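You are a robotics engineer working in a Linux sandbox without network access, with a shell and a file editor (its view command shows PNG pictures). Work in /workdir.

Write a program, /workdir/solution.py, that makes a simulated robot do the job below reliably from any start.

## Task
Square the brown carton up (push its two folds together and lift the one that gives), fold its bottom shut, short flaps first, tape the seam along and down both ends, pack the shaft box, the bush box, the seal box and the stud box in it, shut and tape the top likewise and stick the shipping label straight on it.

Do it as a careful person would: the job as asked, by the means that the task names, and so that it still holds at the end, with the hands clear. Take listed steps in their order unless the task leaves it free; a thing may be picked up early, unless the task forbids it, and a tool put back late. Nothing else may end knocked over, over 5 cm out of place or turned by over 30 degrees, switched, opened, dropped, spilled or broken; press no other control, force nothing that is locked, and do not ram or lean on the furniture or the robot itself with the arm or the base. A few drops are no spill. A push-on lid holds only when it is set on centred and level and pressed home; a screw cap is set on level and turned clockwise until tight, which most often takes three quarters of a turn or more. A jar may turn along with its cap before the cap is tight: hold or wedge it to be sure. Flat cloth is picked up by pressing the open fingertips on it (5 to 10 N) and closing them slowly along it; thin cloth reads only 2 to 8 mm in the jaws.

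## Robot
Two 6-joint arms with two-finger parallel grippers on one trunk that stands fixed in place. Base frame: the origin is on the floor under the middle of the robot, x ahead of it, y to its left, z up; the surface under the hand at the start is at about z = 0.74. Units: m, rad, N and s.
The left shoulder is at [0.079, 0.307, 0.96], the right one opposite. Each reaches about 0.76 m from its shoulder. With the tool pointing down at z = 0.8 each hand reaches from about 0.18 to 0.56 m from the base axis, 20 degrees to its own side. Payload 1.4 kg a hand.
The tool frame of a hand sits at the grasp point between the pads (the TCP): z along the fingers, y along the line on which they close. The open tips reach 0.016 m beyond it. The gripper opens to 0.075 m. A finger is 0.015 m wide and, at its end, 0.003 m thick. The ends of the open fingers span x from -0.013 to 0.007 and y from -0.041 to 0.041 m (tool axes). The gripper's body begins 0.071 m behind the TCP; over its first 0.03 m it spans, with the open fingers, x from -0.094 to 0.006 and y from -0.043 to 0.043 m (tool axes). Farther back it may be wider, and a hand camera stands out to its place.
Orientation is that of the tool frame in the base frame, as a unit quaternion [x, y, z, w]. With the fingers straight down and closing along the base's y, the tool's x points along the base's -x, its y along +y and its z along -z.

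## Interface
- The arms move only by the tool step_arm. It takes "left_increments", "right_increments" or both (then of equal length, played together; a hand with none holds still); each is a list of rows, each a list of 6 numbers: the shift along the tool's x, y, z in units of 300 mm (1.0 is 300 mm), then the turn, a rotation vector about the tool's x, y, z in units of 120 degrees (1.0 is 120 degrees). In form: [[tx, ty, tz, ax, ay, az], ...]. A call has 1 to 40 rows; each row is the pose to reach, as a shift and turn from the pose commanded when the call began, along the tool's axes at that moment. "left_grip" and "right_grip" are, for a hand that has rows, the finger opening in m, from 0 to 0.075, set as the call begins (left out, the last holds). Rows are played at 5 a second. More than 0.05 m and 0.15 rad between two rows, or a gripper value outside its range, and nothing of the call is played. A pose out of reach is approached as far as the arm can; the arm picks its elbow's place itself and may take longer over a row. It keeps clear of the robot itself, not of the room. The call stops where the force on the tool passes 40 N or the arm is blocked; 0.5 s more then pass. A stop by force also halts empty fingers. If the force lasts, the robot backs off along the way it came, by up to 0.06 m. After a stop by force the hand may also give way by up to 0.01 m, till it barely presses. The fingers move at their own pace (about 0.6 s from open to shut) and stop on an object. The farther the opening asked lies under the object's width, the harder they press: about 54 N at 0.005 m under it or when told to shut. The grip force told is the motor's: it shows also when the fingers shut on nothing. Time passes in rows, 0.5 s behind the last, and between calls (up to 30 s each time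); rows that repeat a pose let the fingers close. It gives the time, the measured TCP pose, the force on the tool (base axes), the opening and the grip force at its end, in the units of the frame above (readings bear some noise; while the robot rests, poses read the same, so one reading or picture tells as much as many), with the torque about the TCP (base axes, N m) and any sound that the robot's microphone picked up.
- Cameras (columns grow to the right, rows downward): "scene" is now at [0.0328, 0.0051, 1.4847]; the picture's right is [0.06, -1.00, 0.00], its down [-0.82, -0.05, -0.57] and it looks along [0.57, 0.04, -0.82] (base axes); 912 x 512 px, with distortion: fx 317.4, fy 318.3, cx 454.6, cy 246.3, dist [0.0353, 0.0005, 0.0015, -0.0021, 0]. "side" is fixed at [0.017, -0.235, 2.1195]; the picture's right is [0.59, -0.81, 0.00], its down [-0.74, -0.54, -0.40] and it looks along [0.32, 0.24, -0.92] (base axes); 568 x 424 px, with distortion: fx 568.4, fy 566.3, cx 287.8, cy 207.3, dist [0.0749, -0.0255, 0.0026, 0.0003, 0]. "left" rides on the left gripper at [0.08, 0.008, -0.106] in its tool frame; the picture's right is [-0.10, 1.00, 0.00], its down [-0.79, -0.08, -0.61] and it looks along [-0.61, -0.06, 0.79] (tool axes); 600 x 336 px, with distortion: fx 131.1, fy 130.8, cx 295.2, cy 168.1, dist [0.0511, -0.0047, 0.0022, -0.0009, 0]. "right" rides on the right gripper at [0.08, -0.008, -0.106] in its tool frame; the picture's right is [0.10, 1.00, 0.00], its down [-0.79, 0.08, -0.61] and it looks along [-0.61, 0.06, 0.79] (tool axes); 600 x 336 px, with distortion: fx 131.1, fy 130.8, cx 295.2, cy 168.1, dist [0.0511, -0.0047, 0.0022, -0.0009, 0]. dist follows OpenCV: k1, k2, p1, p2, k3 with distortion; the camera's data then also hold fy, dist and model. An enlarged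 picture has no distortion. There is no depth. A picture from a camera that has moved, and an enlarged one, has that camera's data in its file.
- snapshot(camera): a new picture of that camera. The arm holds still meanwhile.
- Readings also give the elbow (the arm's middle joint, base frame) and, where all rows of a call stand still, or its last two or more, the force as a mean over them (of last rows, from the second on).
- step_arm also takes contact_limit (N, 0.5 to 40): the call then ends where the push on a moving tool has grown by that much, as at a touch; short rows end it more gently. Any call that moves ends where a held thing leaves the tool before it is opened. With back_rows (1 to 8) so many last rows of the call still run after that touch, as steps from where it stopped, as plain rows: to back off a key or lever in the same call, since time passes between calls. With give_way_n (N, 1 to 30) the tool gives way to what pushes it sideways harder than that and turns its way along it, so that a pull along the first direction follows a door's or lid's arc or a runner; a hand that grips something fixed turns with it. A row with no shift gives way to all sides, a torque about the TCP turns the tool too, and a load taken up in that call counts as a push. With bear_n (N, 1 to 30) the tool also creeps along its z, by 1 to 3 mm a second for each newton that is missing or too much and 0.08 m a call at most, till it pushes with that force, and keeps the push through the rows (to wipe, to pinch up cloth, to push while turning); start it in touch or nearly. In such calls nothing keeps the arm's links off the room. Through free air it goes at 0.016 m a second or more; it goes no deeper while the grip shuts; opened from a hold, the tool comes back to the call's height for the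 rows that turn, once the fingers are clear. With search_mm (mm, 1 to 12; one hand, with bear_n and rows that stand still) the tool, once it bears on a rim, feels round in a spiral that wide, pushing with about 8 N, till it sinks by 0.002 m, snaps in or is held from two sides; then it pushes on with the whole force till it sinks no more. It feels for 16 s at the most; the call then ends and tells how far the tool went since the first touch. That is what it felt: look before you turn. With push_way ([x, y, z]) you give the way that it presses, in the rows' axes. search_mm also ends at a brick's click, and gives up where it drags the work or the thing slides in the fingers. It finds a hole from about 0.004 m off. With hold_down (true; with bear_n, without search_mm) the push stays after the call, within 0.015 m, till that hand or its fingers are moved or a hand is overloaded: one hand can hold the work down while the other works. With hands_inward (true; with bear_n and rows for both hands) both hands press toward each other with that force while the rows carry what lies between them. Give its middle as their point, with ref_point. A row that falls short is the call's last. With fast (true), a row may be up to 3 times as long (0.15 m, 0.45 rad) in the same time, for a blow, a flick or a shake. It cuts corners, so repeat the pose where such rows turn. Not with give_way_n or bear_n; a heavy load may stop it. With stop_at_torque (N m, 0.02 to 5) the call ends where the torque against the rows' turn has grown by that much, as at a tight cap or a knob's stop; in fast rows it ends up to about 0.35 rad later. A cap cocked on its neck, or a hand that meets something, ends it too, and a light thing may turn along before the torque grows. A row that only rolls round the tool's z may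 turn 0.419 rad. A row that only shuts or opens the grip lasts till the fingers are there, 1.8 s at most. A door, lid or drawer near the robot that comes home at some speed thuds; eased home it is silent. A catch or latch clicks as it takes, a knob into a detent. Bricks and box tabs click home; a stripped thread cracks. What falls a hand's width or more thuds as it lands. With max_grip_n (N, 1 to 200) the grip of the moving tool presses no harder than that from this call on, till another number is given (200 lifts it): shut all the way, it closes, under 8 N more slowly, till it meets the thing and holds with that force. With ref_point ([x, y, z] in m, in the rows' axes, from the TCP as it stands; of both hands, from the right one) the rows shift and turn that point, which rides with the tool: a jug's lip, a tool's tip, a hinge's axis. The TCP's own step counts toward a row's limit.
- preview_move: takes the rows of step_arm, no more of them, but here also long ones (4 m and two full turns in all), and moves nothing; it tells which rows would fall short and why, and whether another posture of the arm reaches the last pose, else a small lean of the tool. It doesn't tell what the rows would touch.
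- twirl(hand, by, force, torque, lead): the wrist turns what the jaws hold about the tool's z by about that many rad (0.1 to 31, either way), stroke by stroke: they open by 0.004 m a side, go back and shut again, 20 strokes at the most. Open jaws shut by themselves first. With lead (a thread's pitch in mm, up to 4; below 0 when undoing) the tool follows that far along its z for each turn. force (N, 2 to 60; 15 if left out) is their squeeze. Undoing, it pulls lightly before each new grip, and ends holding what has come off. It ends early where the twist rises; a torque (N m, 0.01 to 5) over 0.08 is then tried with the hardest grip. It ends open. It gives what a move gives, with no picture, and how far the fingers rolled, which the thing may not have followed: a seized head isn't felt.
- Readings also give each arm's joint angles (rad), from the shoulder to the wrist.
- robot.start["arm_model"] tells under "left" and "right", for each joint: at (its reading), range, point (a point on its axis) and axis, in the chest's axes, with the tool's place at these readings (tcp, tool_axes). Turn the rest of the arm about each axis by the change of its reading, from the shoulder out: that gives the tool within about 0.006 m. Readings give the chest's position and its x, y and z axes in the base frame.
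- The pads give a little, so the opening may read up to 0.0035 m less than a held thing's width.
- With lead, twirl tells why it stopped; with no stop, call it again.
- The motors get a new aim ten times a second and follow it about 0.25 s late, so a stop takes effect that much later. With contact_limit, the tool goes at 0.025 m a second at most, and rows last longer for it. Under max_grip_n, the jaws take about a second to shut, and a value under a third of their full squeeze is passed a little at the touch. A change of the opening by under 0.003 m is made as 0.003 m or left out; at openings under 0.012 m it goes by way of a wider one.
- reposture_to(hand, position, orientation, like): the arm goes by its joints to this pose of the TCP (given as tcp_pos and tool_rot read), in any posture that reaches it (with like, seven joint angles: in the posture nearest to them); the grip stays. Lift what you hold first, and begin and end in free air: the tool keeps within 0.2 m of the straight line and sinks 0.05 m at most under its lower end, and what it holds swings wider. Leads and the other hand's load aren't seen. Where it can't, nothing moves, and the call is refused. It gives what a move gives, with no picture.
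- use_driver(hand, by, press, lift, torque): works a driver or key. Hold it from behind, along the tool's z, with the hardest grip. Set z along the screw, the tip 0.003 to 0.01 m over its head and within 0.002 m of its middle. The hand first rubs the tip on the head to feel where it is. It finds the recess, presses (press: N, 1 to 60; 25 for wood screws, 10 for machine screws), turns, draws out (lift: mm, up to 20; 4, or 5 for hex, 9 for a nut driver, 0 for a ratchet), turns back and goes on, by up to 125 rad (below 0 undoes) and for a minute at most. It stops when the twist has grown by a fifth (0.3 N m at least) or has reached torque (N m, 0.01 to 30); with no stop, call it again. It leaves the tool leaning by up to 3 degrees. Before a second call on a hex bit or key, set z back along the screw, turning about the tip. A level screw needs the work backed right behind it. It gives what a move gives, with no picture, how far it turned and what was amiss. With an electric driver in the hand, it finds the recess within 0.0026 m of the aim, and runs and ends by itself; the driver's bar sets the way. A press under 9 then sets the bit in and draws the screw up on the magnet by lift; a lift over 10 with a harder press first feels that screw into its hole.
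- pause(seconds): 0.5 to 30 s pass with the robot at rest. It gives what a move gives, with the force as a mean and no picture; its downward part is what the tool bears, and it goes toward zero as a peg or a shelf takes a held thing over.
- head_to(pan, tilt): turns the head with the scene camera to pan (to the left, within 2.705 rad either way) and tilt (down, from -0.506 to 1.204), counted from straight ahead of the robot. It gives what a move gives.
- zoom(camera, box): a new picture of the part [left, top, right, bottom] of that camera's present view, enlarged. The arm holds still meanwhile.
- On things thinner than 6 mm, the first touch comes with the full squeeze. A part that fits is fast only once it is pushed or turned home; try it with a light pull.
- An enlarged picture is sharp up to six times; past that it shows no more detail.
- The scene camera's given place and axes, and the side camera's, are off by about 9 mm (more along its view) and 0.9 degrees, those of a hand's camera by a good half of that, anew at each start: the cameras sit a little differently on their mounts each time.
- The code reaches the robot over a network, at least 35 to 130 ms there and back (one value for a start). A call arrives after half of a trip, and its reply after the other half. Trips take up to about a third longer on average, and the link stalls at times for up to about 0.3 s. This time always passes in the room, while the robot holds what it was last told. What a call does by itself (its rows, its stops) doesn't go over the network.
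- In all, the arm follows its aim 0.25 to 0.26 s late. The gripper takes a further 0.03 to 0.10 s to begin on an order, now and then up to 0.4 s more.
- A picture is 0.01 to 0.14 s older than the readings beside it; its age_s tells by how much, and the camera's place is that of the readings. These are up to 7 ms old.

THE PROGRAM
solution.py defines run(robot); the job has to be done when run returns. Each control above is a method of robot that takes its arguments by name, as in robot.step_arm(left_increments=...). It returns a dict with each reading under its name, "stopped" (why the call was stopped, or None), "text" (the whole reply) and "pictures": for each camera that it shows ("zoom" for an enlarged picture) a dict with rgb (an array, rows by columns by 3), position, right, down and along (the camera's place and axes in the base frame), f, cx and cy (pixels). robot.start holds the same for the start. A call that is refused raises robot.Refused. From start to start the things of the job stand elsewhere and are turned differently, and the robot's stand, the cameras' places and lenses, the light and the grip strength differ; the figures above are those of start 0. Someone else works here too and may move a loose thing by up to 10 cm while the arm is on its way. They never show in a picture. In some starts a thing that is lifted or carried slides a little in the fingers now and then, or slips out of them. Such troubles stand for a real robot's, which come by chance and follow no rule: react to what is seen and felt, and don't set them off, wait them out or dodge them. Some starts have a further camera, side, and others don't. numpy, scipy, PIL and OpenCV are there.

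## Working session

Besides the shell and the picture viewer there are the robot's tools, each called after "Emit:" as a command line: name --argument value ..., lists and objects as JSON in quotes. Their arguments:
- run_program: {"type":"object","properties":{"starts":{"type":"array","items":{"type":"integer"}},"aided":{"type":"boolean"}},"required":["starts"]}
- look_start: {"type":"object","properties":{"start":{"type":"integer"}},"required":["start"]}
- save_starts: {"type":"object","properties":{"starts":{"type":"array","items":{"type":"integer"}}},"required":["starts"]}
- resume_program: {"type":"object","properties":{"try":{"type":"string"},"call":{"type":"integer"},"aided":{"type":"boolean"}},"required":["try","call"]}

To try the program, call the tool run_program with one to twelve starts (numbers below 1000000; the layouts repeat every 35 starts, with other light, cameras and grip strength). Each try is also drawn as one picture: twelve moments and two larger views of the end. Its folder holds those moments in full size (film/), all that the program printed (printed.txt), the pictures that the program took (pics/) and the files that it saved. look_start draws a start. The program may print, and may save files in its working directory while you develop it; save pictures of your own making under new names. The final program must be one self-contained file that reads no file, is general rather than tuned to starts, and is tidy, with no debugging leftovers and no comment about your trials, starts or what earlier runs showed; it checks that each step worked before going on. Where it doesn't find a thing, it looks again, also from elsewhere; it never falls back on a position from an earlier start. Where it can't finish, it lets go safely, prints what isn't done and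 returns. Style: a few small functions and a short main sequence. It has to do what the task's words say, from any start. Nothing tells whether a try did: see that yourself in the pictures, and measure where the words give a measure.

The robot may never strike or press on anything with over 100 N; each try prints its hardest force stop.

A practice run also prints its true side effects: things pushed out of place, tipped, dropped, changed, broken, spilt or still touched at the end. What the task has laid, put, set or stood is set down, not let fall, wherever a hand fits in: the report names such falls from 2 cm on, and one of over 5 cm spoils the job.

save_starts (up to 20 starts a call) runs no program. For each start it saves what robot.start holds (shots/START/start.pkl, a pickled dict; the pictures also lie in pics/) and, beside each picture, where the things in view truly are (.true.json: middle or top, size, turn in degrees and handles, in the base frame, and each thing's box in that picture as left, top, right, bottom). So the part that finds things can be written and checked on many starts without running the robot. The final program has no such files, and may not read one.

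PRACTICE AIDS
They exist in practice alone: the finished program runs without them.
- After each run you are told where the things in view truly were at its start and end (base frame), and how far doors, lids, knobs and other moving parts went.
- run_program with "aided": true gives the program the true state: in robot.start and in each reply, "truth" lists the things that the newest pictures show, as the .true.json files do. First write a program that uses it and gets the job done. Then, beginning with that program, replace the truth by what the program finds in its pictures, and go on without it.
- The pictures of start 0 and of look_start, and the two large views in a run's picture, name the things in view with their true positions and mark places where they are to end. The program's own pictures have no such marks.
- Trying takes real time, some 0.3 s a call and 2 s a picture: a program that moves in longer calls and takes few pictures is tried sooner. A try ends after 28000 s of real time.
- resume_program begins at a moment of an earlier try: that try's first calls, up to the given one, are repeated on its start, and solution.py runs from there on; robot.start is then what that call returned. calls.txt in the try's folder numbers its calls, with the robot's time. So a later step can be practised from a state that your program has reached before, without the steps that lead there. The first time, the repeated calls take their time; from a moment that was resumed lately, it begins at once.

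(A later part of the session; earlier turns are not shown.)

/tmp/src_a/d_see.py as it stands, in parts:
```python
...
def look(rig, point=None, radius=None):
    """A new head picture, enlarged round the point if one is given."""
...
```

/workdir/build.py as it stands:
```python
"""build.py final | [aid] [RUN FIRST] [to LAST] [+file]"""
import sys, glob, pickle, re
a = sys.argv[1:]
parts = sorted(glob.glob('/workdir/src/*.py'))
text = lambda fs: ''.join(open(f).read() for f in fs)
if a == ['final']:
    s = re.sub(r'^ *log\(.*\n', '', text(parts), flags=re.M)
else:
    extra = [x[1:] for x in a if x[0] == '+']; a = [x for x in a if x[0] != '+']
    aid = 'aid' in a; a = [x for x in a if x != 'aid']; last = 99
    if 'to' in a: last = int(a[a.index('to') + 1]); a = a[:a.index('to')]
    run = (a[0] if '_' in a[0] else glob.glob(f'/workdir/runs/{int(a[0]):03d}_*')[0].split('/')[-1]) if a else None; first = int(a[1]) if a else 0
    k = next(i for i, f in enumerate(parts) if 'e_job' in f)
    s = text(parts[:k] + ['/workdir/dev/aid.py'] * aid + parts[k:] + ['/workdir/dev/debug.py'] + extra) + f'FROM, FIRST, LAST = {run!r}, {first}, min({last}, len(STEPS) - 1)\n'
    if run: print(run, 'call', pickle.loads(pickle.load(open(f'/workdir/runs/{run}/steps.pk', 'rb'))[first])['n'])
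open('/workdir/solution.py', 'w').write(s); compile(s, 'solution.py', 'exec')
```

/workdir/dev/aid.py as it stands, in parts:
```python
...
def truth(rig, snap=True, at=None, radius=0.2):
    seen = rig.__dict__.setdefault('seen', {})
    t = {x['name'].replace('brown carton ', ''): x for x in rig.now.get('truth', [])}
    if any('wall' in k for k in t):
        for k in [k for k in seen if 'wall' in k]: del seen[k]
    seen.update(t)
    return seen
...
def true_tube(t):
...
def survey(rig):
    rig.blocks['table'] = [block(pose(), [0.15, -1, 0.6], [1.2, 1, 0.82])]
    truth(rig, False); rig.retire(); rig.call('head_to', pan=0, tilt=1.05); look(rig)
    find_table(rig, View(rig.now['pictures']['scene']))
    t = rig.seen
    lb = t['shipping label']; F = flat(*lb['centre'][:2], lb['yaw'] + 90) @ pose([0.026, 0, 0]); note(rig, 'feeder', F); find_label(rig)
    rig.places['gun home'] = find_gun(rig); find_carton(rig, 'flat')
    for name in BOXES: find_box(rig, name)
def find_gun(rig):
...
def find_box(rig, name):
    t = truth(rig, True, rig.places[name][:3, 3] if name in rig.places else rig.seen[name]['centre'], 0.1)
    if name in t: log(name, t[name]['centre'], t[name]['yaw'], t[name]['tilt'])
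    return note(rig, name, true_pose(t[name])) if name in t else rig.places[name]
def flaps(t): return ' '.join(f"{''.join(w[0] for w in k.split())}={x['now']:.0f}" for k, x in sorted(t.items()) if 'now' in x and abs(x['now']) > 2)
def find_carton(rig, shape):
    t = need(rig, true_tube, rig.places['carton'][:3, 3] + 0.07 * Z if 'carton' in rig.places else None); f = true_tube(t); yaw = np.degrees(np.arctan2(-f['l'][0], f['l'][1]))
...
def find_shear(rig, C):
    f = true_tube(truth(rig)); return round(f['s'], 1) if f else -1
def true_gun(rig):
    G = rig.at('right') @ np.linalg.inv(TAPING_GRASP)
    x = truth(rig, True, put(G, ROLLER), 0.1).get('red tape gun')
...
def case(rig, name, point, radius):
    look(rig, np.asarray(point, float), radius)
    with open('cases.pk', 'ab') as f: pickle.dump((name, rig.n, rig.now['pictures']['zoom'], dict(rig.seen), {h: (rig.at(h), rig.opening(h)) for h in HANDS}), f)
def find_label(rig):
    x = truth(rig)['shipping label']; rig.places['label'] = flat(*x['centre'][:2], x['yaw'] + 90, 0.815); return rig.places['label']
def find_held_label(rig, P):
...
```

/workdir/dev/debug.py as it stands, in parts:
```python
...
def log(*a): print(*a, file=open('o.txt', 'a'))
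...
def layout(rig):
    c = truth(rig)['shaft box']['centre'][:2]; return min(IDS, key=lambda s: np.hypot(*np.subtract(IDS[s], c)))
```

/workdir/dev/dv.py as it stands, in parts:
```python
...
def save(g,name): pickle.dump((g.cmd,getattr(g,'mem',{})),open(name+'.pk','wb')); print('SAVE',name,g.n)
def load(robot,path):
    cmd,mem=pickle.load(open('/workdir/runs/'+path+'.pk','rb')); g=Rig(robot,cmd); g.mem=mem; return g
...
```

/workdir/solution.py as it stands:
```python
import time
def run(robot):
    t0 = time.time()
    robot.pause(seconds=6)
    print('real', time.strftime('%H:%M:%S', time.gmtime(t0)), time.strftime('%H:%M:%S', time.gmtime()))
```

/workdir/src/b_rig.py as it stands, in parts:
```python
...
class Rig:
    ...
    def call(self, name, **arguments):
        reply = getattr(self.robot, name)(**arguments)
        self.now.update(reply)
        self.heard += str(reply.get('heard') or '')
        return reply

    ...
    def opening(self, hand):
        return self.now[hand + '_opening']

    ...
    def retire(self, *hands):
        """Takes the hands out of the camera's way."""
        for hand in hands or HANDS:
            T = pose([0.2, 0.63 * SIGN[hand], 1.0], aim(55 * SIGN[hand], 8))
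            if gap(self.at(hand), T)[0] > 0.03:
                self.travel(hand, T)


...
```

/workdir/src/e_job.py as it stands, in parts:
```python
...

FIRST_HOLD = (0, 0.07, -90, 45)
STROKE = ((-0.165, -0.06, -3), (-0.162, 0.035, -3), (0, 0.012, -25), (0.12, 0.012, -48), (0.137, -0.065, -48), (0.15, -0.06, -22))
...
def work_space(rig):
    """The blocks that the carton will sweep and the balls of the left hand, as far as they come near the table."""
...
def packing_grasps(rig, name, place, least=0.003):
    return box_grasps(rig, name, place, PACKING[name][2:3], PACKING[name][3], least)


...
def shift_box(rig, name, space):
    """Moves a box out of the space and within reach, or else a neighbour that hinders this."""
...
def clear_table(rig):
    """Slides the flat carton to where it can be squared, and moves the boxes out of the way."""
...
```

```bash
cd /workdir && sed -i 's/FIRST_HOLD = (0, 0.07, -90, 45)/FIRST_HOLD = (0, 0.07, -90, 50)/' src/e_job.py && cat dev/x_data.py dev/lib.py dev/cases.py && python3 - <<'E'
import pickle, numpy as np
from PIL import Image
T,d=pickle.load(open('/workdir/runs/064_start3/data.pk','rb'))
print(list(d))
ims=[Image.fromarray(d[k]['rgb']).resize((608,341)) for k in ('steep','plate0','plate1','plate2','wide','right')]
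W=Image.new('RGB',(1216,1023))
for i,m in enumerate(ims): W.paste(m,((i%2)*608,(i//2)*341))
W.save('/workdir/v/a.png')
E
```

```text
def record(rig):
    T = {x['name']: x for x in rig.now['truth']}; data = {}
    def keep(name):
        T.update({x['name']: x for x in rig.now.get('truth', [])}); data[name] = next(iter(rig.now['pictures'].values()))
    rig.blocks['table'] = [block(pose(), [0.15, -1, 0.6], [1.2, 1, 0.82])]
    rig.retire(); rig.call('head_to', pan=0, tilt=1.2); look(rig); keep('steep')
    for k, p in enumerate(([0.16, 0.41], [0.16, -0.41], [-0.03, 0])): look(rig, np.r_[p, 0.89], 0.09); keep(f'plate{k}')
    rig.call('head_to', pan=0, tilt=1.05); look(rig); keep('wide')
    look(rig, np.array([0.45, -0.35, 0.78]), 0.22); keep('right'); look(rig, np.array([0.46, 0.06, 0.75]), 0.22); keep('flat')
    look(rig, np.array([0.48, 0.5, 0.76]), 0.22); keep('left')
    for k, r in (('red tape gun', 0.16), ('shipping label', 0.1), *((b, 0.08) for b in BOXES)):
        if k in T: look(rig, np.array(T[k]['centre']), r); keep(k)
    pickle.dump((T, data), open('data.pk', 'wb'))
STEPS = (('record', record),)
import glob, json, pickle, sys
import numpy as np
from PIL import Image
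for f in sorted(glob.glob('/workdir/src/*.py')):
    if 'e_job' in f and 'survey' not in globals(): survey=None
    exec(open(f).read())
np.set_printoptions(precision=3, suppress=True, linewidth=200)
log=print
def pic(f):
    c=json.load(open(f[:-4]+'.json')); c['rgb']=np.array(Image.open(f).convert('RGB')); return c
class Fake(Rig):
    def __init__(s):
        s.blocks={}; s.places={}; s.load={h:np.zeros((0,4)) for h in HANDS}; s.now={'left_opening':0.075,'right_opening':0.075}
import pickle, sys, glob
from PIL import Image
def cases(run):
    out = []
    with open(f'/workdir/runs/{run}/cases.pk', 'rb') as f:
        while True:
            try: out.append(pickle.load(f))
            except EOFError: return out
if __name__ == '__main__':
    files = []
    for a in sys.argv[1:]:
        run, calls = a.split(':')
        for c in cases(run):
            if str(c[1]) in calls.split(',') or c[0] in calls.split(','):
                fn = f'/tmp/c_{run}_{c[1]}.png'; Image.fromarray(c[2]['rgb']).save(fn); files.append(fn)
    print(' '.join(files))
['steep', 'plate0', 'plate1', 'plate2', 'wide', 'right', 'flat', 'left', 'red tape gun', 'shipping label', 'shaft box', 'bush box', 'seal box', 'stud box']
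```

View /workdir/v/a.png

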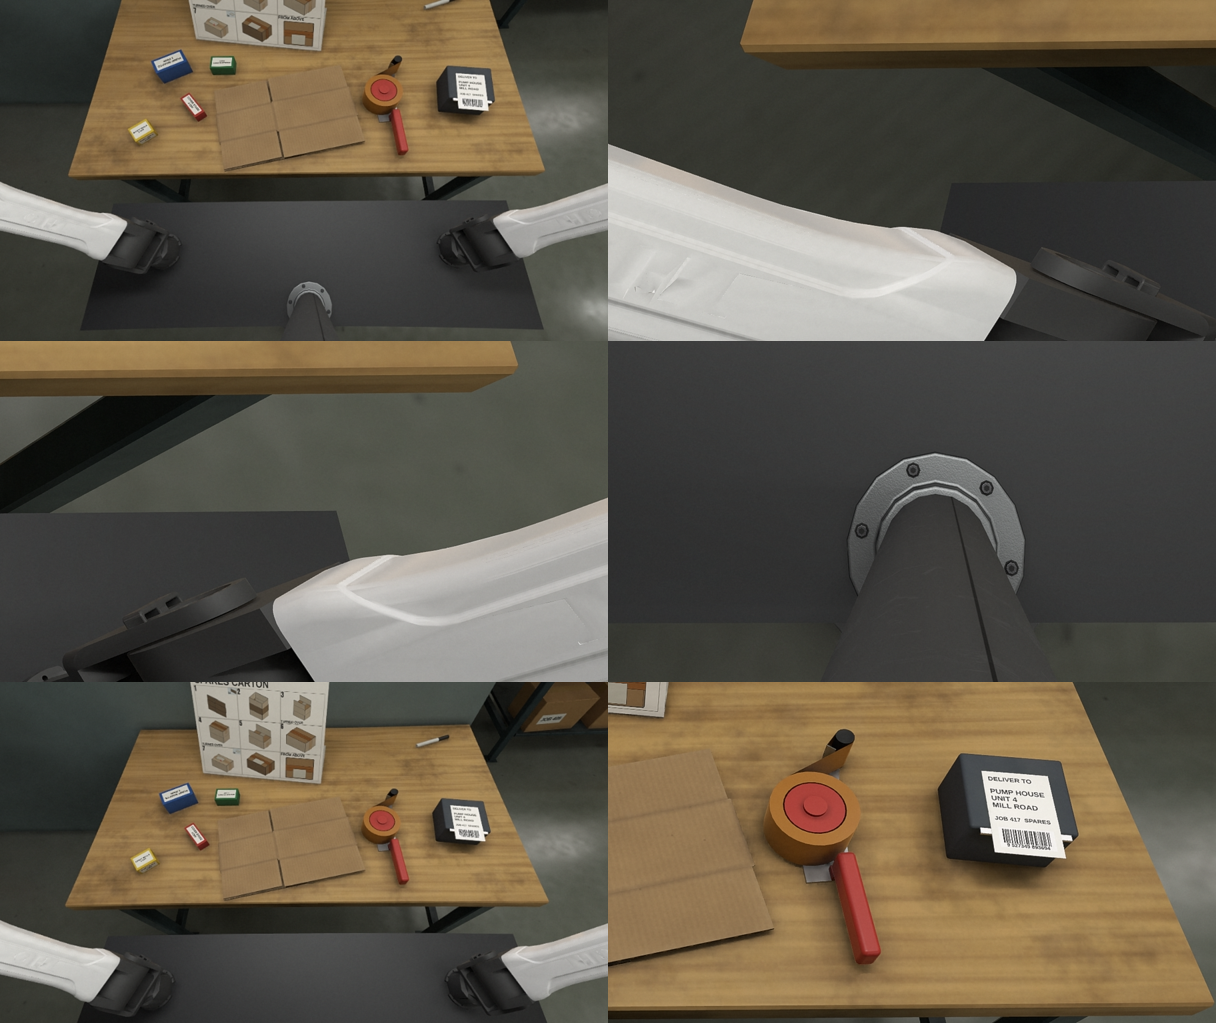

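```bash
cd /workdir && python3 - <<'E'
s=open('dev/aid.py').read()
s=s.replace("""    truth(rig, False); rig.retire(); rig.call('head_to', pan=0, tilt=1.05); look(rig)
""","""    truth(rig, False); rig.retire()
    for pan, tilt in ((0.7, 1.2), (-0.7, 1.2), (0, 0.65), (0, 1.2), (0, 1.05)):
        rig.call('head_to', pan=pan, tilt=tilt); look(rig); keep_case(rig, f'head {pan} {tilt}', rig.wide)
        if (pan, tilt) == (0, 1.2):
            for k, p in enumerate(([0.16, 0.41], [0.16, -0.41], [-0.03, 0], [-0.07, 0.41], [-0.07, -0.41])): case(rig, f'plate{k}', np.r_[p, 0.89], 0.09)
""")
s=s.replace("""    with open('cases.pk', 'ab') as f: pickle.dump((name, rig.n, rig.now['pictures']['zoom'], dict(rig.seen), {h: (rig.at(h), rig.opening(h)) for h in HANDS}), f)
""","""    keep_case(rig, name, rig.now['pictures']['zoom'])
def keep_case(rig, name, picture):
    with open('cases.pk', 'ab') as f: pickle.dump((name, rig.n, picture, dict(rig.seen), {h: (rig.at(h), rig.opening(h)) for h in HANDS}), f)
""")
s=s.replace("""    if name in t: log(name, t[name]['centre'], t[name]['yaw'], t[name]['tilt'])
""","""    if name in t:
        log(name, t[name]['centre'], t[name]['yaw'], t[name]['tilt'])
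        if np.linalg.norm(np.subtract(t[name]['centre'], rig.__dict__.setdefault('boxed', {}).get(name, 0))) > 0.004: case(rig, name, t[name]['centre'], 0.13); rig.boxed[name] = t[name]['centre']
""")
s=s.replace("""    x = truth(rig)['shipping label']; rig.places['label']""","""    x = truth(rig)['shipping label']; case(rig, 'feeder', x['centre'], 0.12); rig.places['label']""")
s=s.replace("""    f = true_tube(truth(rig)); return round(f['s'], 1) if f else -1""","""    f = true_tube(truth(rig))
    if f and f['s'] > 35 and inspect.stack(0)[1].function == 'square_up': case(rig, 'shear', f['c'], 0.25)
    return round(f['s'], 1) if f else -1""")
open('dev/aid.py','w').write(s)
open('dev/x_fetch.py','w').write('''
def fetch(rig):
    clear_table(rig)
    for name in BOXES:
        try:
            for _ in range(4):
                if packing_grasps(rig, name, find_box(rig, name)): break
                shift_box(rig, name, work_space(rig))
            else: log('FETCH FAILED', name)
        except Trouble as e: log('FETCH', name, e)
def choose(rig):
    if layout(rig) in (0, 1, 10, 13, 23, 26, 5): return STEPS[:2] + (('fetch', fetch),) + STEPS[3:]
''')
E
python3 build.py aid +dev/x_fetch.py && python3 -m pyflakes solution.py 2>/dev/null | head
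```

```text
(no output)
```

Emit:
run_program --starts '[19,3,2,14,25,10,1,0,13,23,26,5]' --aided true

```text
start 19: the program ran to its end; ended at 365 s after 212 calls; force stops 0; side effects: spares carton back bottom is still touched; spares carton front bottom is still touched; sp gun is still touched; picture: runs/076_start19/film.png
truly, at the start (base frame, m): brown carton middle [0.409, 0.086, 0.742], turned -83.0 degrees; shaft box middle [0.605, 0.214, 0.765], turned 2.0 degrees; brown carton inside top [0.364, 0.08, 0.828], turned -83.0 degrees; bush box middle [0.577, 0.379, 0.757], turned -39.0 degrees; seal box middle [0.347, 0.277, 0.753], turned -97.0 degrees; stud box middle [0.424, 0.415, 0.754], turned -112.0 degrees; shipping label middle [0.495, -0.45, 0.815], turned -90.0 degrees; brown carton back bottom flap middle [0.336, -0.095, 0.752], turned to 0.0 degrees (shut 90.0, open 0.0); brown carton front bottom flap middle [0.315, 0.074, 0.742], turned to 0.0 degrees (shut 90.0, open 0.0); brown carton back wall middle [0.43, -0.083, 0.752], turned to 178.0 degrees (shut 90.0, open 0.0); brown carton left bottom flap middle [0.315, 0.109, 0.749], turned to 0.0 degrees (shut 90.0, open 0.0); brown carton left wall middle [0.404, 0.12, 0.749], turned to 2.0 degrees (shut 90.0, open 0.0); brown carton back top flap middle [0.523, -0.071, 0.752], turned to 0.0 degrees (shut 90.0, open 0.0); red tape gun middle [0.41, -0.273, 0.769], turned -10.0 degrees; brown carton front top flap middle [0.502, 0.097, 0.742], turned to 0.0 degrees (shut 90.0, open 0.0); brown carton left top flap middle [0.493, 0.132, 0.749], turned to 0.0 degrees (shut 90.0, open 0.0)
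truly, at the end (base frame, m): brown carton middle [0.345, -0.055, 0.876], turned -48.0 degrees; shaft box middle [0.605, 0.214, 0.765], turned 2.0 degrees; brown carton inside top [0.409, 0.003, 0.921], turned -48.0 degrees; bush box middle [0.577, 0.379, 0.757], turned -39.0 degrees; seal box middle [0.304, 0.274, 0.753], turned 0.0 degrees; stud box middle [0.424, 0.415, 0.754], turned -112.0 degrees; shipping label middle [0.495, -0.45, 0.815], turned -90.0 degrees; brown carton left bottom flap middle [0.356, 0.058, 0.917], turned to 98.5 degrees (shut 90.0, open 0.0); brown carton front bottom flap middle [0.377, -0.026, 0.927], turned to 90.5 degrees (shut 90.0, open 0.0); brown carton back bottom flap middle [0.445, 0.028, 0.927], turned to 90.4 degrees (shut 90.0, open 0.0); red tape gun middle [0.53, -0.155, 1.007], turned 112.0 degrees; brown carton left wall middle [0.329, 0.091, 0.876], turned to 87.7 degrees (shut 90.0, open 0.0); brown carton back wall middle [0.477, 0.057, 0.876], turned to 92.3 degrees (shut 90.0, open 0.0); brown carton right bottom flap middle [0.465, -0.056, 0.92], turned to 94.9 degrees (shut 90.0, open 0.0); brown carton left top flap middle [0.329, 0.091, 0.787], turned to 0.0 degrees (shut 90.0, open 0.0); brown carton right wall middle [0.493, -0.089, 0.876], turned to 87.7 degrees (shut 90.0, open 0.0)
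truly, parts that move: brown carton back bottom flap turns from 90 (shut) to 0 (open) degrees: 0 at the start, -0.8 to 90.4 on the way, 90.4 at the end; brown carton front bottom flap turns from 90 (shut) to 0 (open) degrees: 0 at the start, 0 to 90.5 on the way, 90.5 at the end; brown carton back wall turns from 90 (shut) to 0 (open) degrees: 178 at the start, 45 to 178 on the way, 92.3 at the end; brown carton left bottom flap turns from 90 (shut) to 0 (open) degrees: 0 at the start, 0 to 161.7 on the way, 98.5 at the end; brown carton left wall turns from 90 (shut) to 0 (open) degrees: 2 at the start, 2 to 135 on the way, 87.7 at the end; brown carton back top flap turns from 90 (shut) to 0 (open) degrees: 0 at the start, -2.3 to 1.4 on the way, 1 at the end; brown carton front top flap turns from 90 (shut) to 0 (open) degrees: 0 at the start, 0 to 4.5 on the way, 1.1 at the end; brown carton left top flap turns from 90 (shut) to 0 (open) degrees: 0 at the start, 0 to 0 on the way, 0 at the end

start 3: the program ran to its end; ended at 397 s after 243 calls; force stops 0; side effects: none; picture: runs/076_start3/film.png
truly, at the start (base frame, m): brown carton middle [0.436, 0.145, 0.742], turned -78.0 degrees; shaft box middle [0.618, 0.419, 0.765], turned 118.0 degrees; brown carton inside top [0.392, 0.136, 0.828], turned -78.0 degrees; bush box middle [0.628, 0.264, 0.757], turned 91.0 degrees; seal box middle [0.397, 0.472, 0.753], turned -53.0 degrees; stud box middle [0.478, 0.339, 0.754], turned -141.0 degrees; shipping label middle [0.476, -0.45, 0.815], turned -97.0 degrees; brown carton back bottom flap middle [0.379, -0.04, 0.752], turned to 0.0 degrees (shut 90.0, open 0.0); brown carton front bottom flap middle [0.344, 0.126, 0.742],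 turned to 0.0 degrees (shut 90.0, open 0.0); brown carton left bottom flap middle [0.34, 0.161, 0.749], turned to 0.0 degrees (shut 90.0, open 0.0); brown carton back wall middle [0.471, -0.021, 0.752], turned to 178.0 degrees (shut 90.0, open 0.0); brown carton left wall middle [0.428, 0.18, 0.749], turned to 2.0 degrees (shut 90.0, open 0.0); brown carton back top flap middle [0.563, -0.001, 0.752], turned to 0.0 degrees (shut 90.0, open 0.0); red tape gun middle [0.466, -0.233, 0.769], turned 4.0 degrees; brown carton front top flap middle [0.527, 0.165, 0.742], turned to 0.0 degrees (shut 90.0, open 0.0); brown carton left top flap middle [0.516, 0.198, 0.749], turned to 0.0 degrees (shut 90.0, open 0.0)
truly, at the end (base frame, m): brown carton middle [0.54, 0.066, 0.876], turned -22.0 degrees; shaft box middle [0.618, 0.419, 0.765], turned 118.0 degrees; brown carton inside top [0.572, 0.147, 0.921], turned -22.0 degrees; bush box middle [0.628, 0.264, 0.757], turned 90.0 degrees; seal box middle [0.406, 0.456, 0.753], turned -56.0 degrees; stud box middle [0.547, 0.377, 0.754], turned 122.0 degrees; shipping label middle [0.476, -0.45, 0.815], turned -97.0 degrees; brown carton back bottom flap middle [0.598, 0.193, 0.953], turned to 53.4 degrees (shut 90.0, open 0.0); brown carton front bottom flap middle [0.541, 0.068, 0.97], turned to 1.5 degrees (shut 90.0, open 0.0); brown carton left bottom flap middle [0.502, 0.174, 0.92], turned to 94.3 degrees (shut 90.0, open 0.0); brown carton right bottom flap middle [0.649, 0.118, 0.92], turned to 94.7 degrees (shut 90.0, open 0.0); brown carton back wall middle [0.61, 0.226, 0.876], turned to 92.3 degrees (shut 90.0, open 0.0); brown carton left wall middle [0.462, 0.191, 0.876], turned to 87.7 degrees (shut 90.0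, open 0.0); brown carton right wall middle [0.689, 0.101, 0.876], turned to 87.7 degrees (shut 90.0, open 0.0); brown carton front top flap middle [0.54, 0.066, 0.783], turned to -0.8 degrees (shut 90.0, open 0.0); brown carton back top flap middle [0.61, 0.225, 0.783], turned to 1.3 degrees (shut 90.0, open 0.0)
truly, parts that move: brown carton back bottom flap turns from 90 (shut) to 0 (open) degrees: 0 at the start, -0.4 to 90.4 on the way, 53.4 at the end; brown carton front bottom flap turns from 90 (shut) to 0 (open) degrees: 0 at the start, -0.4 to 7.2 on the way, 1.5 at the end; brown carton left bottom flap turns from 90 (shut) to 0 (open) degrees: 0 at the start, -0.9 to 154.3 on the way, 94.3 at the end; brown carton back wall turns from 90 (shut) to 0 (open) degrees: 178 at the start, 45.3 to 178 on the way, 92.3 at the end; brown carton left wall turns from 90 (shut) to 0 (open) degrees: 2 at the start, 2 to 134.7 on the way, 87.7 at the end; brown carton back top flap turns from 90 (shut) to 0 (open) degrees: 0 at the start, -0.7 to 4.4 on the way, 1.3 at the end; brown carton front top flap turns from 90 (shut) to 0 (open) degrees: 0 at the start, -2 to 3.2 on the way, -0.8 at the end; brown carton left top flap turns from 90 (shut) to 0 (open) degrees: 0 at the start, 0 to 2.9 on the way, 1.3 at the end

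start 2: the program ran to its end; ended at 420 s after 253 calls; force stops 0; side effects: spares carton back bottom is still touched; spares carton front bottom is still touched; sp gun is still touched; picture: runs/076_start2/film.png
truly, at the start (base frame, m): shaft box middle [0.681, 0.296, 0.765], turned 139.0 degrees; brown carton inside top [0.415, 0.095, 0.828], turned -90.0 degrees; bush box middle [0.307, 0.292, 0.757], turned 116.0 degrees; seal box middle [0.398, 0.308, 0.753], turned 94.0 degrees; stud box middle [0.508, 0.398, 0.754], turned -13.0 degrees; shipping label middle [0.415, -0.46, 0.815], turned -90.0 degrees; brown carton back bottom flap middle [0.366, -0.075, 0.752], turned to 0.0 degrees (shut 90.0, open 0.0); brown carton front bottom flap middle [0.366, 0.095, 0.742], turned to 0.0 degrees (shut 90.0, open 0.0); brown carton left bottom flap middle [0.37, 0.13, 0.749], turned to 0.0 degrees (shut 90.0, open 0.0); brown carton back wall middle [0.46, -0.075, 0.752], turned to 178.0 degrees (shut 90.0, open 0.0); brown carton left wall middle [0.46, 0.13, 0.749], turned to 2.0 degrees (shut 90.0, open 0.0); brown carton back top flap middle [0.554, -0.075, 0.752], turned to 0.0 degrees (shut 90.0, open 0.0); brown carton left top flap middle [0.55, 0.13, 0.749], turned to 0.0 degrees (shut 90.0, open 0.0); brown carton front top flap middle [0.554, 0.095, 0.742], turned to 0.0 degrees (shut 90.0, open 0.0); red tape gun middle [0.479, -0.301, 0.769], turned 2.0 degrees
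truly, at the end (base frame, m): brown carton middle [0.397, -0.071, 0.876], turned -38.0 degrees; shaft box middle [0.681, 0.296, 0.765], turned 139.0 degrees; brown carton inside top [0.451, -0.002, 0.921], turned -38.0 degrees; bush box middle [0.327, 0.446, 0.757], turned -2.0 degrees; seal box middle [0.433, 0.489, 0.753], turned -3.0 degrees; stud box middle [0.525, 0.421, 0.754], turned -62.0 degrees; shipping label middle [0.415, -0.46, 0.815], turned -90.0 degrees; brown carton back bottom flap middle [0.482, 0.029, 0.928], turned to 88.3 degrees (shut 90.0, open 0.0); brown carton left bottom flap middle [0.39, 0.045, 0.915], turned to 100.9 degrees (shut 90.0, open 0.0); brown carton front bottom flap middle [0.424, -0.037, 0.927], turned to 90.6 degrees (shut 90.0, open 0.0); red tape gun middle [0.61, -0.139, 1.003], turned 164.0 degrees; brown carton back wall middle [0.508, 0.063, 0.876], turned to 91.5 degrees (shut 90.0, open 0.0); brown carton left wall middle [0.357, 0.072, 0.876], turned to 88.5 degrees (shut 90.0, open 0.0); brown carton right bottom flap middle [0.516, -0.052, 0.916], turned to 99.8 degrees (shut 90.0, open 0.0); brown carton right wall middle [0.549, -0.079, 0.876], turned to 88.5 degrees (shut 90.0, open 0.0); brown carton left top flap middle [0.358, 0.071, 0.787], turned to 1.3 degrees (shut 90.0, open 0.0)
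truly, parts that move: brown carton back bottom flap turns from 90 (shut) to 0 (open) degrees: 0 at the start, 0 to 90.9 on the way, 88.3 at the end; brown carton front bottom flap turns from 90 (shut) to 0 (open) degrees: 0 at the start, 0 to 90.9 on the way, 90.6 at the end; brown carton left bottom flap turns from 90 (shut) to 0 (open) degrees: 0 at the start, 0 to 165.1 on the way, 100.9 at the end; brown carton back wall turns from 90 (shut) to 0 (open) degrees: 178 at the start, 47 to 178 on the way, 91.5 at the end; brown carton left wall turns from 90 (shut) to 0 (open) degrees: 2 at the start, 2 to 133 on the way, 88.5 at the end; brown carton back top flap turns from 90 (shut) to 0 (open) degrees: 0 at the start, -1.9 to 1.7 on the way, 0.1 at the end; brown carton left top flap turns from 90 (shut) to 0 (open) degrees: 0 at the start, -1.1 to 1.8 on the way, 1.3 at the end; brown carton front top flap turns from 90 (shut) to 0 (open) degrees: 0 at the start, 0 to 3.8 on the way, 1.1 at the end

start 14: the program ran to its end; ended at 211 s after 128 calls; force stops 1, the hardest at 40 N; side effects: none; picture: runs/076_start14/film.png
truly, at the start (base frame, m): shaft box middle [0.576, 0.382, 0.765], turned -171.0 degrees; brown carton inside top [0.401, 0.21, 0.828], turned -117.0 degrees; bush box middle [0.375, 0.497, 0.757], turned 113.0 degrees; seal box middle [0.524, 0.498, 0.753], turned -69.0 degrees; stud box middle [0.381, 0.392, 0.754], turned -59.0 degrees; shipping label middle [0.299, -0.366, 0.815], turned -81.0 degrees; brown carton back bottom flap middle [0.279, 0.082, 0.752], turned to 0.0 degrees (shut 90.0, open 0.0); brown carton back wall middle [0.363, 0.039, 0.752], turned to 178.0 degrees (shut 90.0, open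 0.0); brown carton back top flap middle [0.446, -0.004, 0.752], turned to 0.0 degrees (shut 90.0, open 0.0); brown carton left bottom flap middle [0.377, 0.262, 0.749], turned to 0.0 degrees (shut 90.0, open 0.0); brown carton front bottom flap middle [0.357, 0.233, 0.742], turned to 0.0 degrees (shut 90.0, open 0.0); red tape gun middle [0.444, -0.16, 0.769], turned -6.0 degrees; brown carton left wall middle [0.457, 0.221, 0.749], turned to 2.0 degrees (shut 90.0, open 0.0); brown carton front top flap middle [0.524, 0.147, 0.742], turned to 0.0 degrees (shut 90.0, open 0.0); brown carton left top flap middle [0.537, 0.18, 0.749], turned to 0.0 degrees (shut 90.0, open 0.0); label feeder middle [0.325, -0.362, 0.777], turned -81.0 degrees
truly, at the end (base frame, m): brown carton middle [0.395, 0.101, 0.742], turned -83.0 degrees; shaft box middle [0.576, 0.382, 0.765], turned -171.0 degrees; brown carton inside top [0.351, 0.096, 0.828], turned -83.0 degrees; bush box middle [0.375, 0.497, 0.757], turned 113.0 degrees; seal box middle [0.524, 0.498, 0.753], turned -69.0 degrees; stud box middle [0.423, 0.425, 0.754], turned 28.0 degrees; shipping label middle [0.299, -0.366, 0.815], turned -81.0 degrees; brown carton left wall middle [0.391, 0.136, 0.749], turned to 2.0 degrees (shut 90.0, open 0.0); brown carton left bottom flap middle [0.301, 0.126, 0.749], turned to -0.6 degrees (shut 90.0, open 0.0); brown carton right wall middle [0.418, -0.103, 0.745], turned to 2.0 degrees (shut 90.0, open 0.0); brown carton front bottom flap middle [0.302, 0.09, 0.742], turned to 0.8 degrees (shut 90.0, open 0.0); brown carton left top flap middle [0.48, 0.146, 0.749], turned to -0.2 degrees (shut 90.0, open 0.0); brown carton back wall middle [0.414, -0.068, 0.752], turned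 to 178.0 degrees (shut 90.0, open 0.0); brown carton right bottom flap middle [0.329, -0.113, 0.745], turned to -0.1 degrees (shut 90.0, open 0.0); brown carton front top flap middle [0.488, 0.112, 0.742], turned to 0.4 degrees (shut 90.0, open 0.0); brown carton back bottom flap middle [0.321, -0.078, 0.751], turned to 0.4 degrees (shut 90.0, open 0.0)
truly, parts that move: brown carton back bottom flap turns from 90 (shut) to 0 (open) degrees: 0 at the start, 0 to 0.4 on the way, 0.4 at the end; brown carton back wall turns from 90 (shut) to 0 (open) degrees: 178 at the start, 133.6 to 178 on the way, 178 at the end; brown carton back top flap turns from 90 (shut) to 0 (open) degrees: 0 at the start, -0.4 to 0.2 on the way, -0.4 at the end; brown carton left bottom flap turns from 90 (shut) to 0 (open) degrees: 0 at the start, -0.6 to 0.4 on the way, -0.6 at the end; brown carton front bottom flap turns from 90 (shut) to 0 (open) degrees: 0 at the start, -0.1 to 0.9 on the way, 0.8 at the end; brown carton left wall turns from 90 (shut) to 0 (open) degrees: 2 at the start, 2 to 46.4 on the way, 2 at the end; brown carton front top flap turns from 90 (shut) to 0 (open) degrees: 0 at the start, 0 to 1.1 on the way, 0.4 at the end; brown carton left top flap turns from 90 (shut) to 0 (open) degrees: 0 at the start, -0.7 to 0 on the way, -0.2 at the end

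start 25: the program ran to its end; ended at 423 s after 269 calls; force stops 0; side effects: none; picture: runs/076_start25/film.png
truly, at the start (base frame, m): brown carton middle [0.394, 0.114, 0.742], turned -89.0 degrees; shaft box middle [0.53, 0.38, 0.765], turned 103.0 degrees; brown carton inside top [0.35, 0.113, 0.828], turned -89.0 degrees; bush box middle [0.416, 0.335, 0.757], turned 81.0 degrees; seal box middle [0.228, 0.384, 0.753], turned -143.0 degrees; stud box middle [0.368, 0.455, 0.754], turned -50.0 degrees; shipping label middle [0.344, -0.486, 0.815], turned -102.0 degrees; brown carton back bottom flap middle [0.304, -0.058, 0.752], turned to 0.0 degrees (shut 90.0, open 0.0); brown carton back wall middle [0.398, -0.056, 0.752], turned to 178.0 degrees (shut 90.0, open 0.0); brown carton front bottom flap middle [0.3, 0.112, 0.742], turned to 0.0 degrees (shut 90.0, open 0.0); brown carton left bottom flap middle [0.303, 0.147, 0.749], turned to 0.0 degrees (shut 90.0, open 0.0); brown carton back top flap middle [0.492, -0.054, 0.752], turned to 0.0 degrees (shut 90.0, open 0.0); brown carton left wall middle [0.393, 0.149, 0.749], turned to 2.0 degrees (shut 90.0, open 0.0); brown carton front top flap middle [0.488, 0.116, 0.742], turned to 0.0 degrees (shut 90.0, open 0.0); red tape gun middle [0.444, -0.251, 0.769], turned 19.0 degrees; brown carton left top flap middle [0.483, 0.151, 0.749], turned to 0.0 degrees (shut 90.0, open 0.0)
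truly, at the end (base frame, m): brown carton middle [0.488, 0.074, 0.876], turned -33.0 degrees; shaft box middle [0.53, 0.38, 0.765], turned 103.0 degrees; brown carton inside top [0.536, 0.146, 0.921], turned -33.0 degrees; bush box middle [0.479, 0.5, 0.757], turned -3.0 degrees; seal box middle [0.228, 0.384, 0.753], turned -143.0 degrees; stud box middle [0.34, 0.467, 0.754], turned 24.0 degrees; shipping label middle [0.344, -0.486, 0.815], turned -102.0 degrees; brown carton back bottom flap middle [0.57, 0.186, 0.953], turned to 53.5 degrees (shut 90.0, open 0.0); brown carton front bottom flap middle [0.489, 0.075, 0.97], turned to 1.5 degrees (shut 90.0, open 0.0); brown carton left bottom flap middle [0.471, 0.186, 0.919], turned to 96.2 degrees (shut 90.0, open 0.0); brown carton right bottom flap middle [0.606, 0.102, 0.915], turned to 101.5 degrees (shut 90.0, open 0.0); brown carton back wall middle [0.589, 0.215, 0.876], turned to 92.3 degrees (shut 90.0, open 0.0); brown carton left wall middle [0.436, 0.211, 0.876], turned to 87.7 degrees (shut 90.0, open 0.0); brown carton right wall middle [0.641, 0.078, 0.876], turned to 87.7 degrees (shut 90.0, open 0.0); brown carton front top flap middle [0.488, 0.074, 0.783], turned to -0.0 degrees (shut 90.0, open 0.0); brown carton back top flap middle [0.588, 0.215, 0.783], turned to 1.3 degrees (shut 90.0, open 0.0)
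truly, parts that move: brown carton back bottom flap turns from 90 (shut) to 0 (open) degrees: 0 at the start, -2.5 to 90.7 on the way, 53.5 at the end; brown carton back wall turns from 90 (shut) to 0 (open) degrees: 178 at the start, 45 to 178 on the way, 92.3 at the end; brown carton front bottom flap turns from 90 (shut) to 0 (open) degrees: 0 at the start, -2.2 to 4.1 on the way, 1.5 at the end; brown carton left bottom flap turns from 90 (shut) to 0 (open) degrees: 0 at the start, 0 to 158.1 on the way, 96.2 at the end; brown carton back top flap turns from 90 (shut) to 0 (open) degrees: 0 at the start, -0.7 to 7.3 on the way, 1.3 at the end; brown carton left wall turns from 90 (shut) to 0 (open) degrees: 2 at the start, 2 to 135 on the way, 87.7 at the end; brown carton front top flap turns from 90 (shut) to 0 (open) degrees: 0 at the start, -4.1 to 1.6 on the way, -0 at the end; brown carton left top flap turns from 90 (shut) to 0 (open) degrees: 0 at the start, 0 to 3.1 on the way, 1.1 at the end

start 10: the program ran to its end; ended at 418 s after 267 calls; force stops 0; side effects: spares carton right bottom is still touched; spares carton front bottom is still touched; picture: runs/076_start10/film.png
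truly, at the start (base frame, m): shaft box middle [0.731, 0.395, 0.765], turned 176.0 degrees; brown carton inside top [0.465, 0.145, 0.828], turned -90.0 degrees; bush box middle [0.737, 0.312, 0.757], turned 103.0 degrees; seal box middle [0.561, 0.39, 0.753], turned 114.0 degrees; stud box middle [0.436, 0.453, 0.754], turned 9.0 degrees; shipping label middle [0.465, -0.41, 0.815], turned -90.0 degrees; brown carton back bottom flap middle [0.416, -0.025, 0.752], turned to 0.0 degrees (shut 90.0, open 0.0); brown carton front bottom flap middle [0.416, 0.145, 0.742], turned to 0.0 degrees (shut 90.0, open 0.0); brown carton back wall middle [0.51, -0.025, 0.752], turned to 178.0 degrees (shut 90.0, open 0.0); brown carton left bottom flap middle [0.42, 0.18, 0.749], turned to 0.0 degrees (shut 90.0, open 0.0); brown carton left wall middle [0.51, 0.18, 0.749], turned to 2.0 degrees (shut 90.0, open 0.0); brown carton back top flap middle [0.604, -0.025, 0.752], turned to 0.0 degrees (shut 90.0, open 0.0); red tape gun middle [0.529, -0.251, 0.769], turned 2.0 degrees; brown carton front top flap middle [0.604, 0.145, 0.742], turned to 0.0 degrees (shut 90.0, open 0.0); brown carton left top flap middle [0.6, 0.18, 0.749], turned to 0.0 degrees (shut 90.0, open 0.0)
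truly, at the end (base frame, m): brown carton middle [0.43, -0.03, 0.918], turned -75.0 degrees; shaft box middle [0.731, 0.395, 0.765], turned 176.0 degrees; brown carton inside top [0.523, -0.004, 0.933], turned -75.0 degrees; bush box middle [0.737, 0.312, 0.757], turned 103.0 degrees; seal box middle [0.561, 0.39, 0.753], turned 114.0 degrees; stud box middle [0.466, 0.459, 0.754], turned -34.0 degrees; shipping label middle [0.465, -0.41, 0.815], turned -90.0 degrees; brown carton right bottom flap middle [0.567, -0.158, 0.992], turned to 3.6 degrees (shut 90.0, open 0.0); brown carton front bottom flap middle [0.44, -0.02, 1.009], turned to -22.9 degrees (shut 90.0, open 0.0); brown carton right wall middle [0.541, -0.174, 0.908], turned to 58.6 degrees (shut 90.0, open 0.0); brown carton left bottom flap middle [0.503, 0.066, 0.975], turned to 12.1 degrees (shut 90.0, open 0.0); brown carton back bottom flap middle [0.618, -0.068, 0.967], turned to -1.5 degrees (shut 90.0, open 0.0); brown carton back wall middle [0.591, -0.082, 0.879], turned to 121.4 degrees (shut 90.0, open 0.0); brown carton left wall middle [0.48, 0.061, 0.889], turned to 58.6 degrees (shut 90.0, open 0.0); brown carton right top flap middle [0.516, -0.187, 0.823], turned to 0.1 degrees (shut 90.0, open 0.0); brown carton front top flap middle [0.404, -0.045, 0.829], turned to -0.4 degrees (shut 90.0, open 0.0)
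truly, parts that move: brown carton back bottom flap turns from 90 (shut) to 0 (open) degrees: 0 at the start, -13.5 to 0.4 on the way, -1.5 at the end; brown carton front bottom flap turns from 90 (shut) to 0 (open) degrees: 0 at the start, -29.2 to 0.6 on the way, -22.9 at the end; brown carton back wall turns from 90 (shut) to 0 (open) degrees: 178 at the start, 45 to 178 on the way, 121.4 at the end; brown carton left bottom flap turns from 90 (shut) to 0 (open) degrees: 0 at the start, 0 to 30.3 on the way, 12.1 at the end; brown carton left wall turns from 90 (shut) to 0 (open) degrees: 2 at the start, 2 to 135 on the way, 58.6 at the end; brown carton back top flap turns from 90 (shut) to 0 (open) degrees: 0 at the start, -0.2 to 0.1 on the way, -0 at the end; brown carton front top flap turns from 90 (shut) to 0 (open) degrees: 0 at the start, -2.9 to 1.3 on the way, -0.4 at the end; brown carton left top flap turns from 90 (shut) to 0 (open) degrees: 0 at the start, 0 to 2.3 on the way, 1.1 at the end

start 1: the program ran to its end; ended at 219 s after 175 calls; force stops 0; side effects: none; picture: runs/076_start1/film.png
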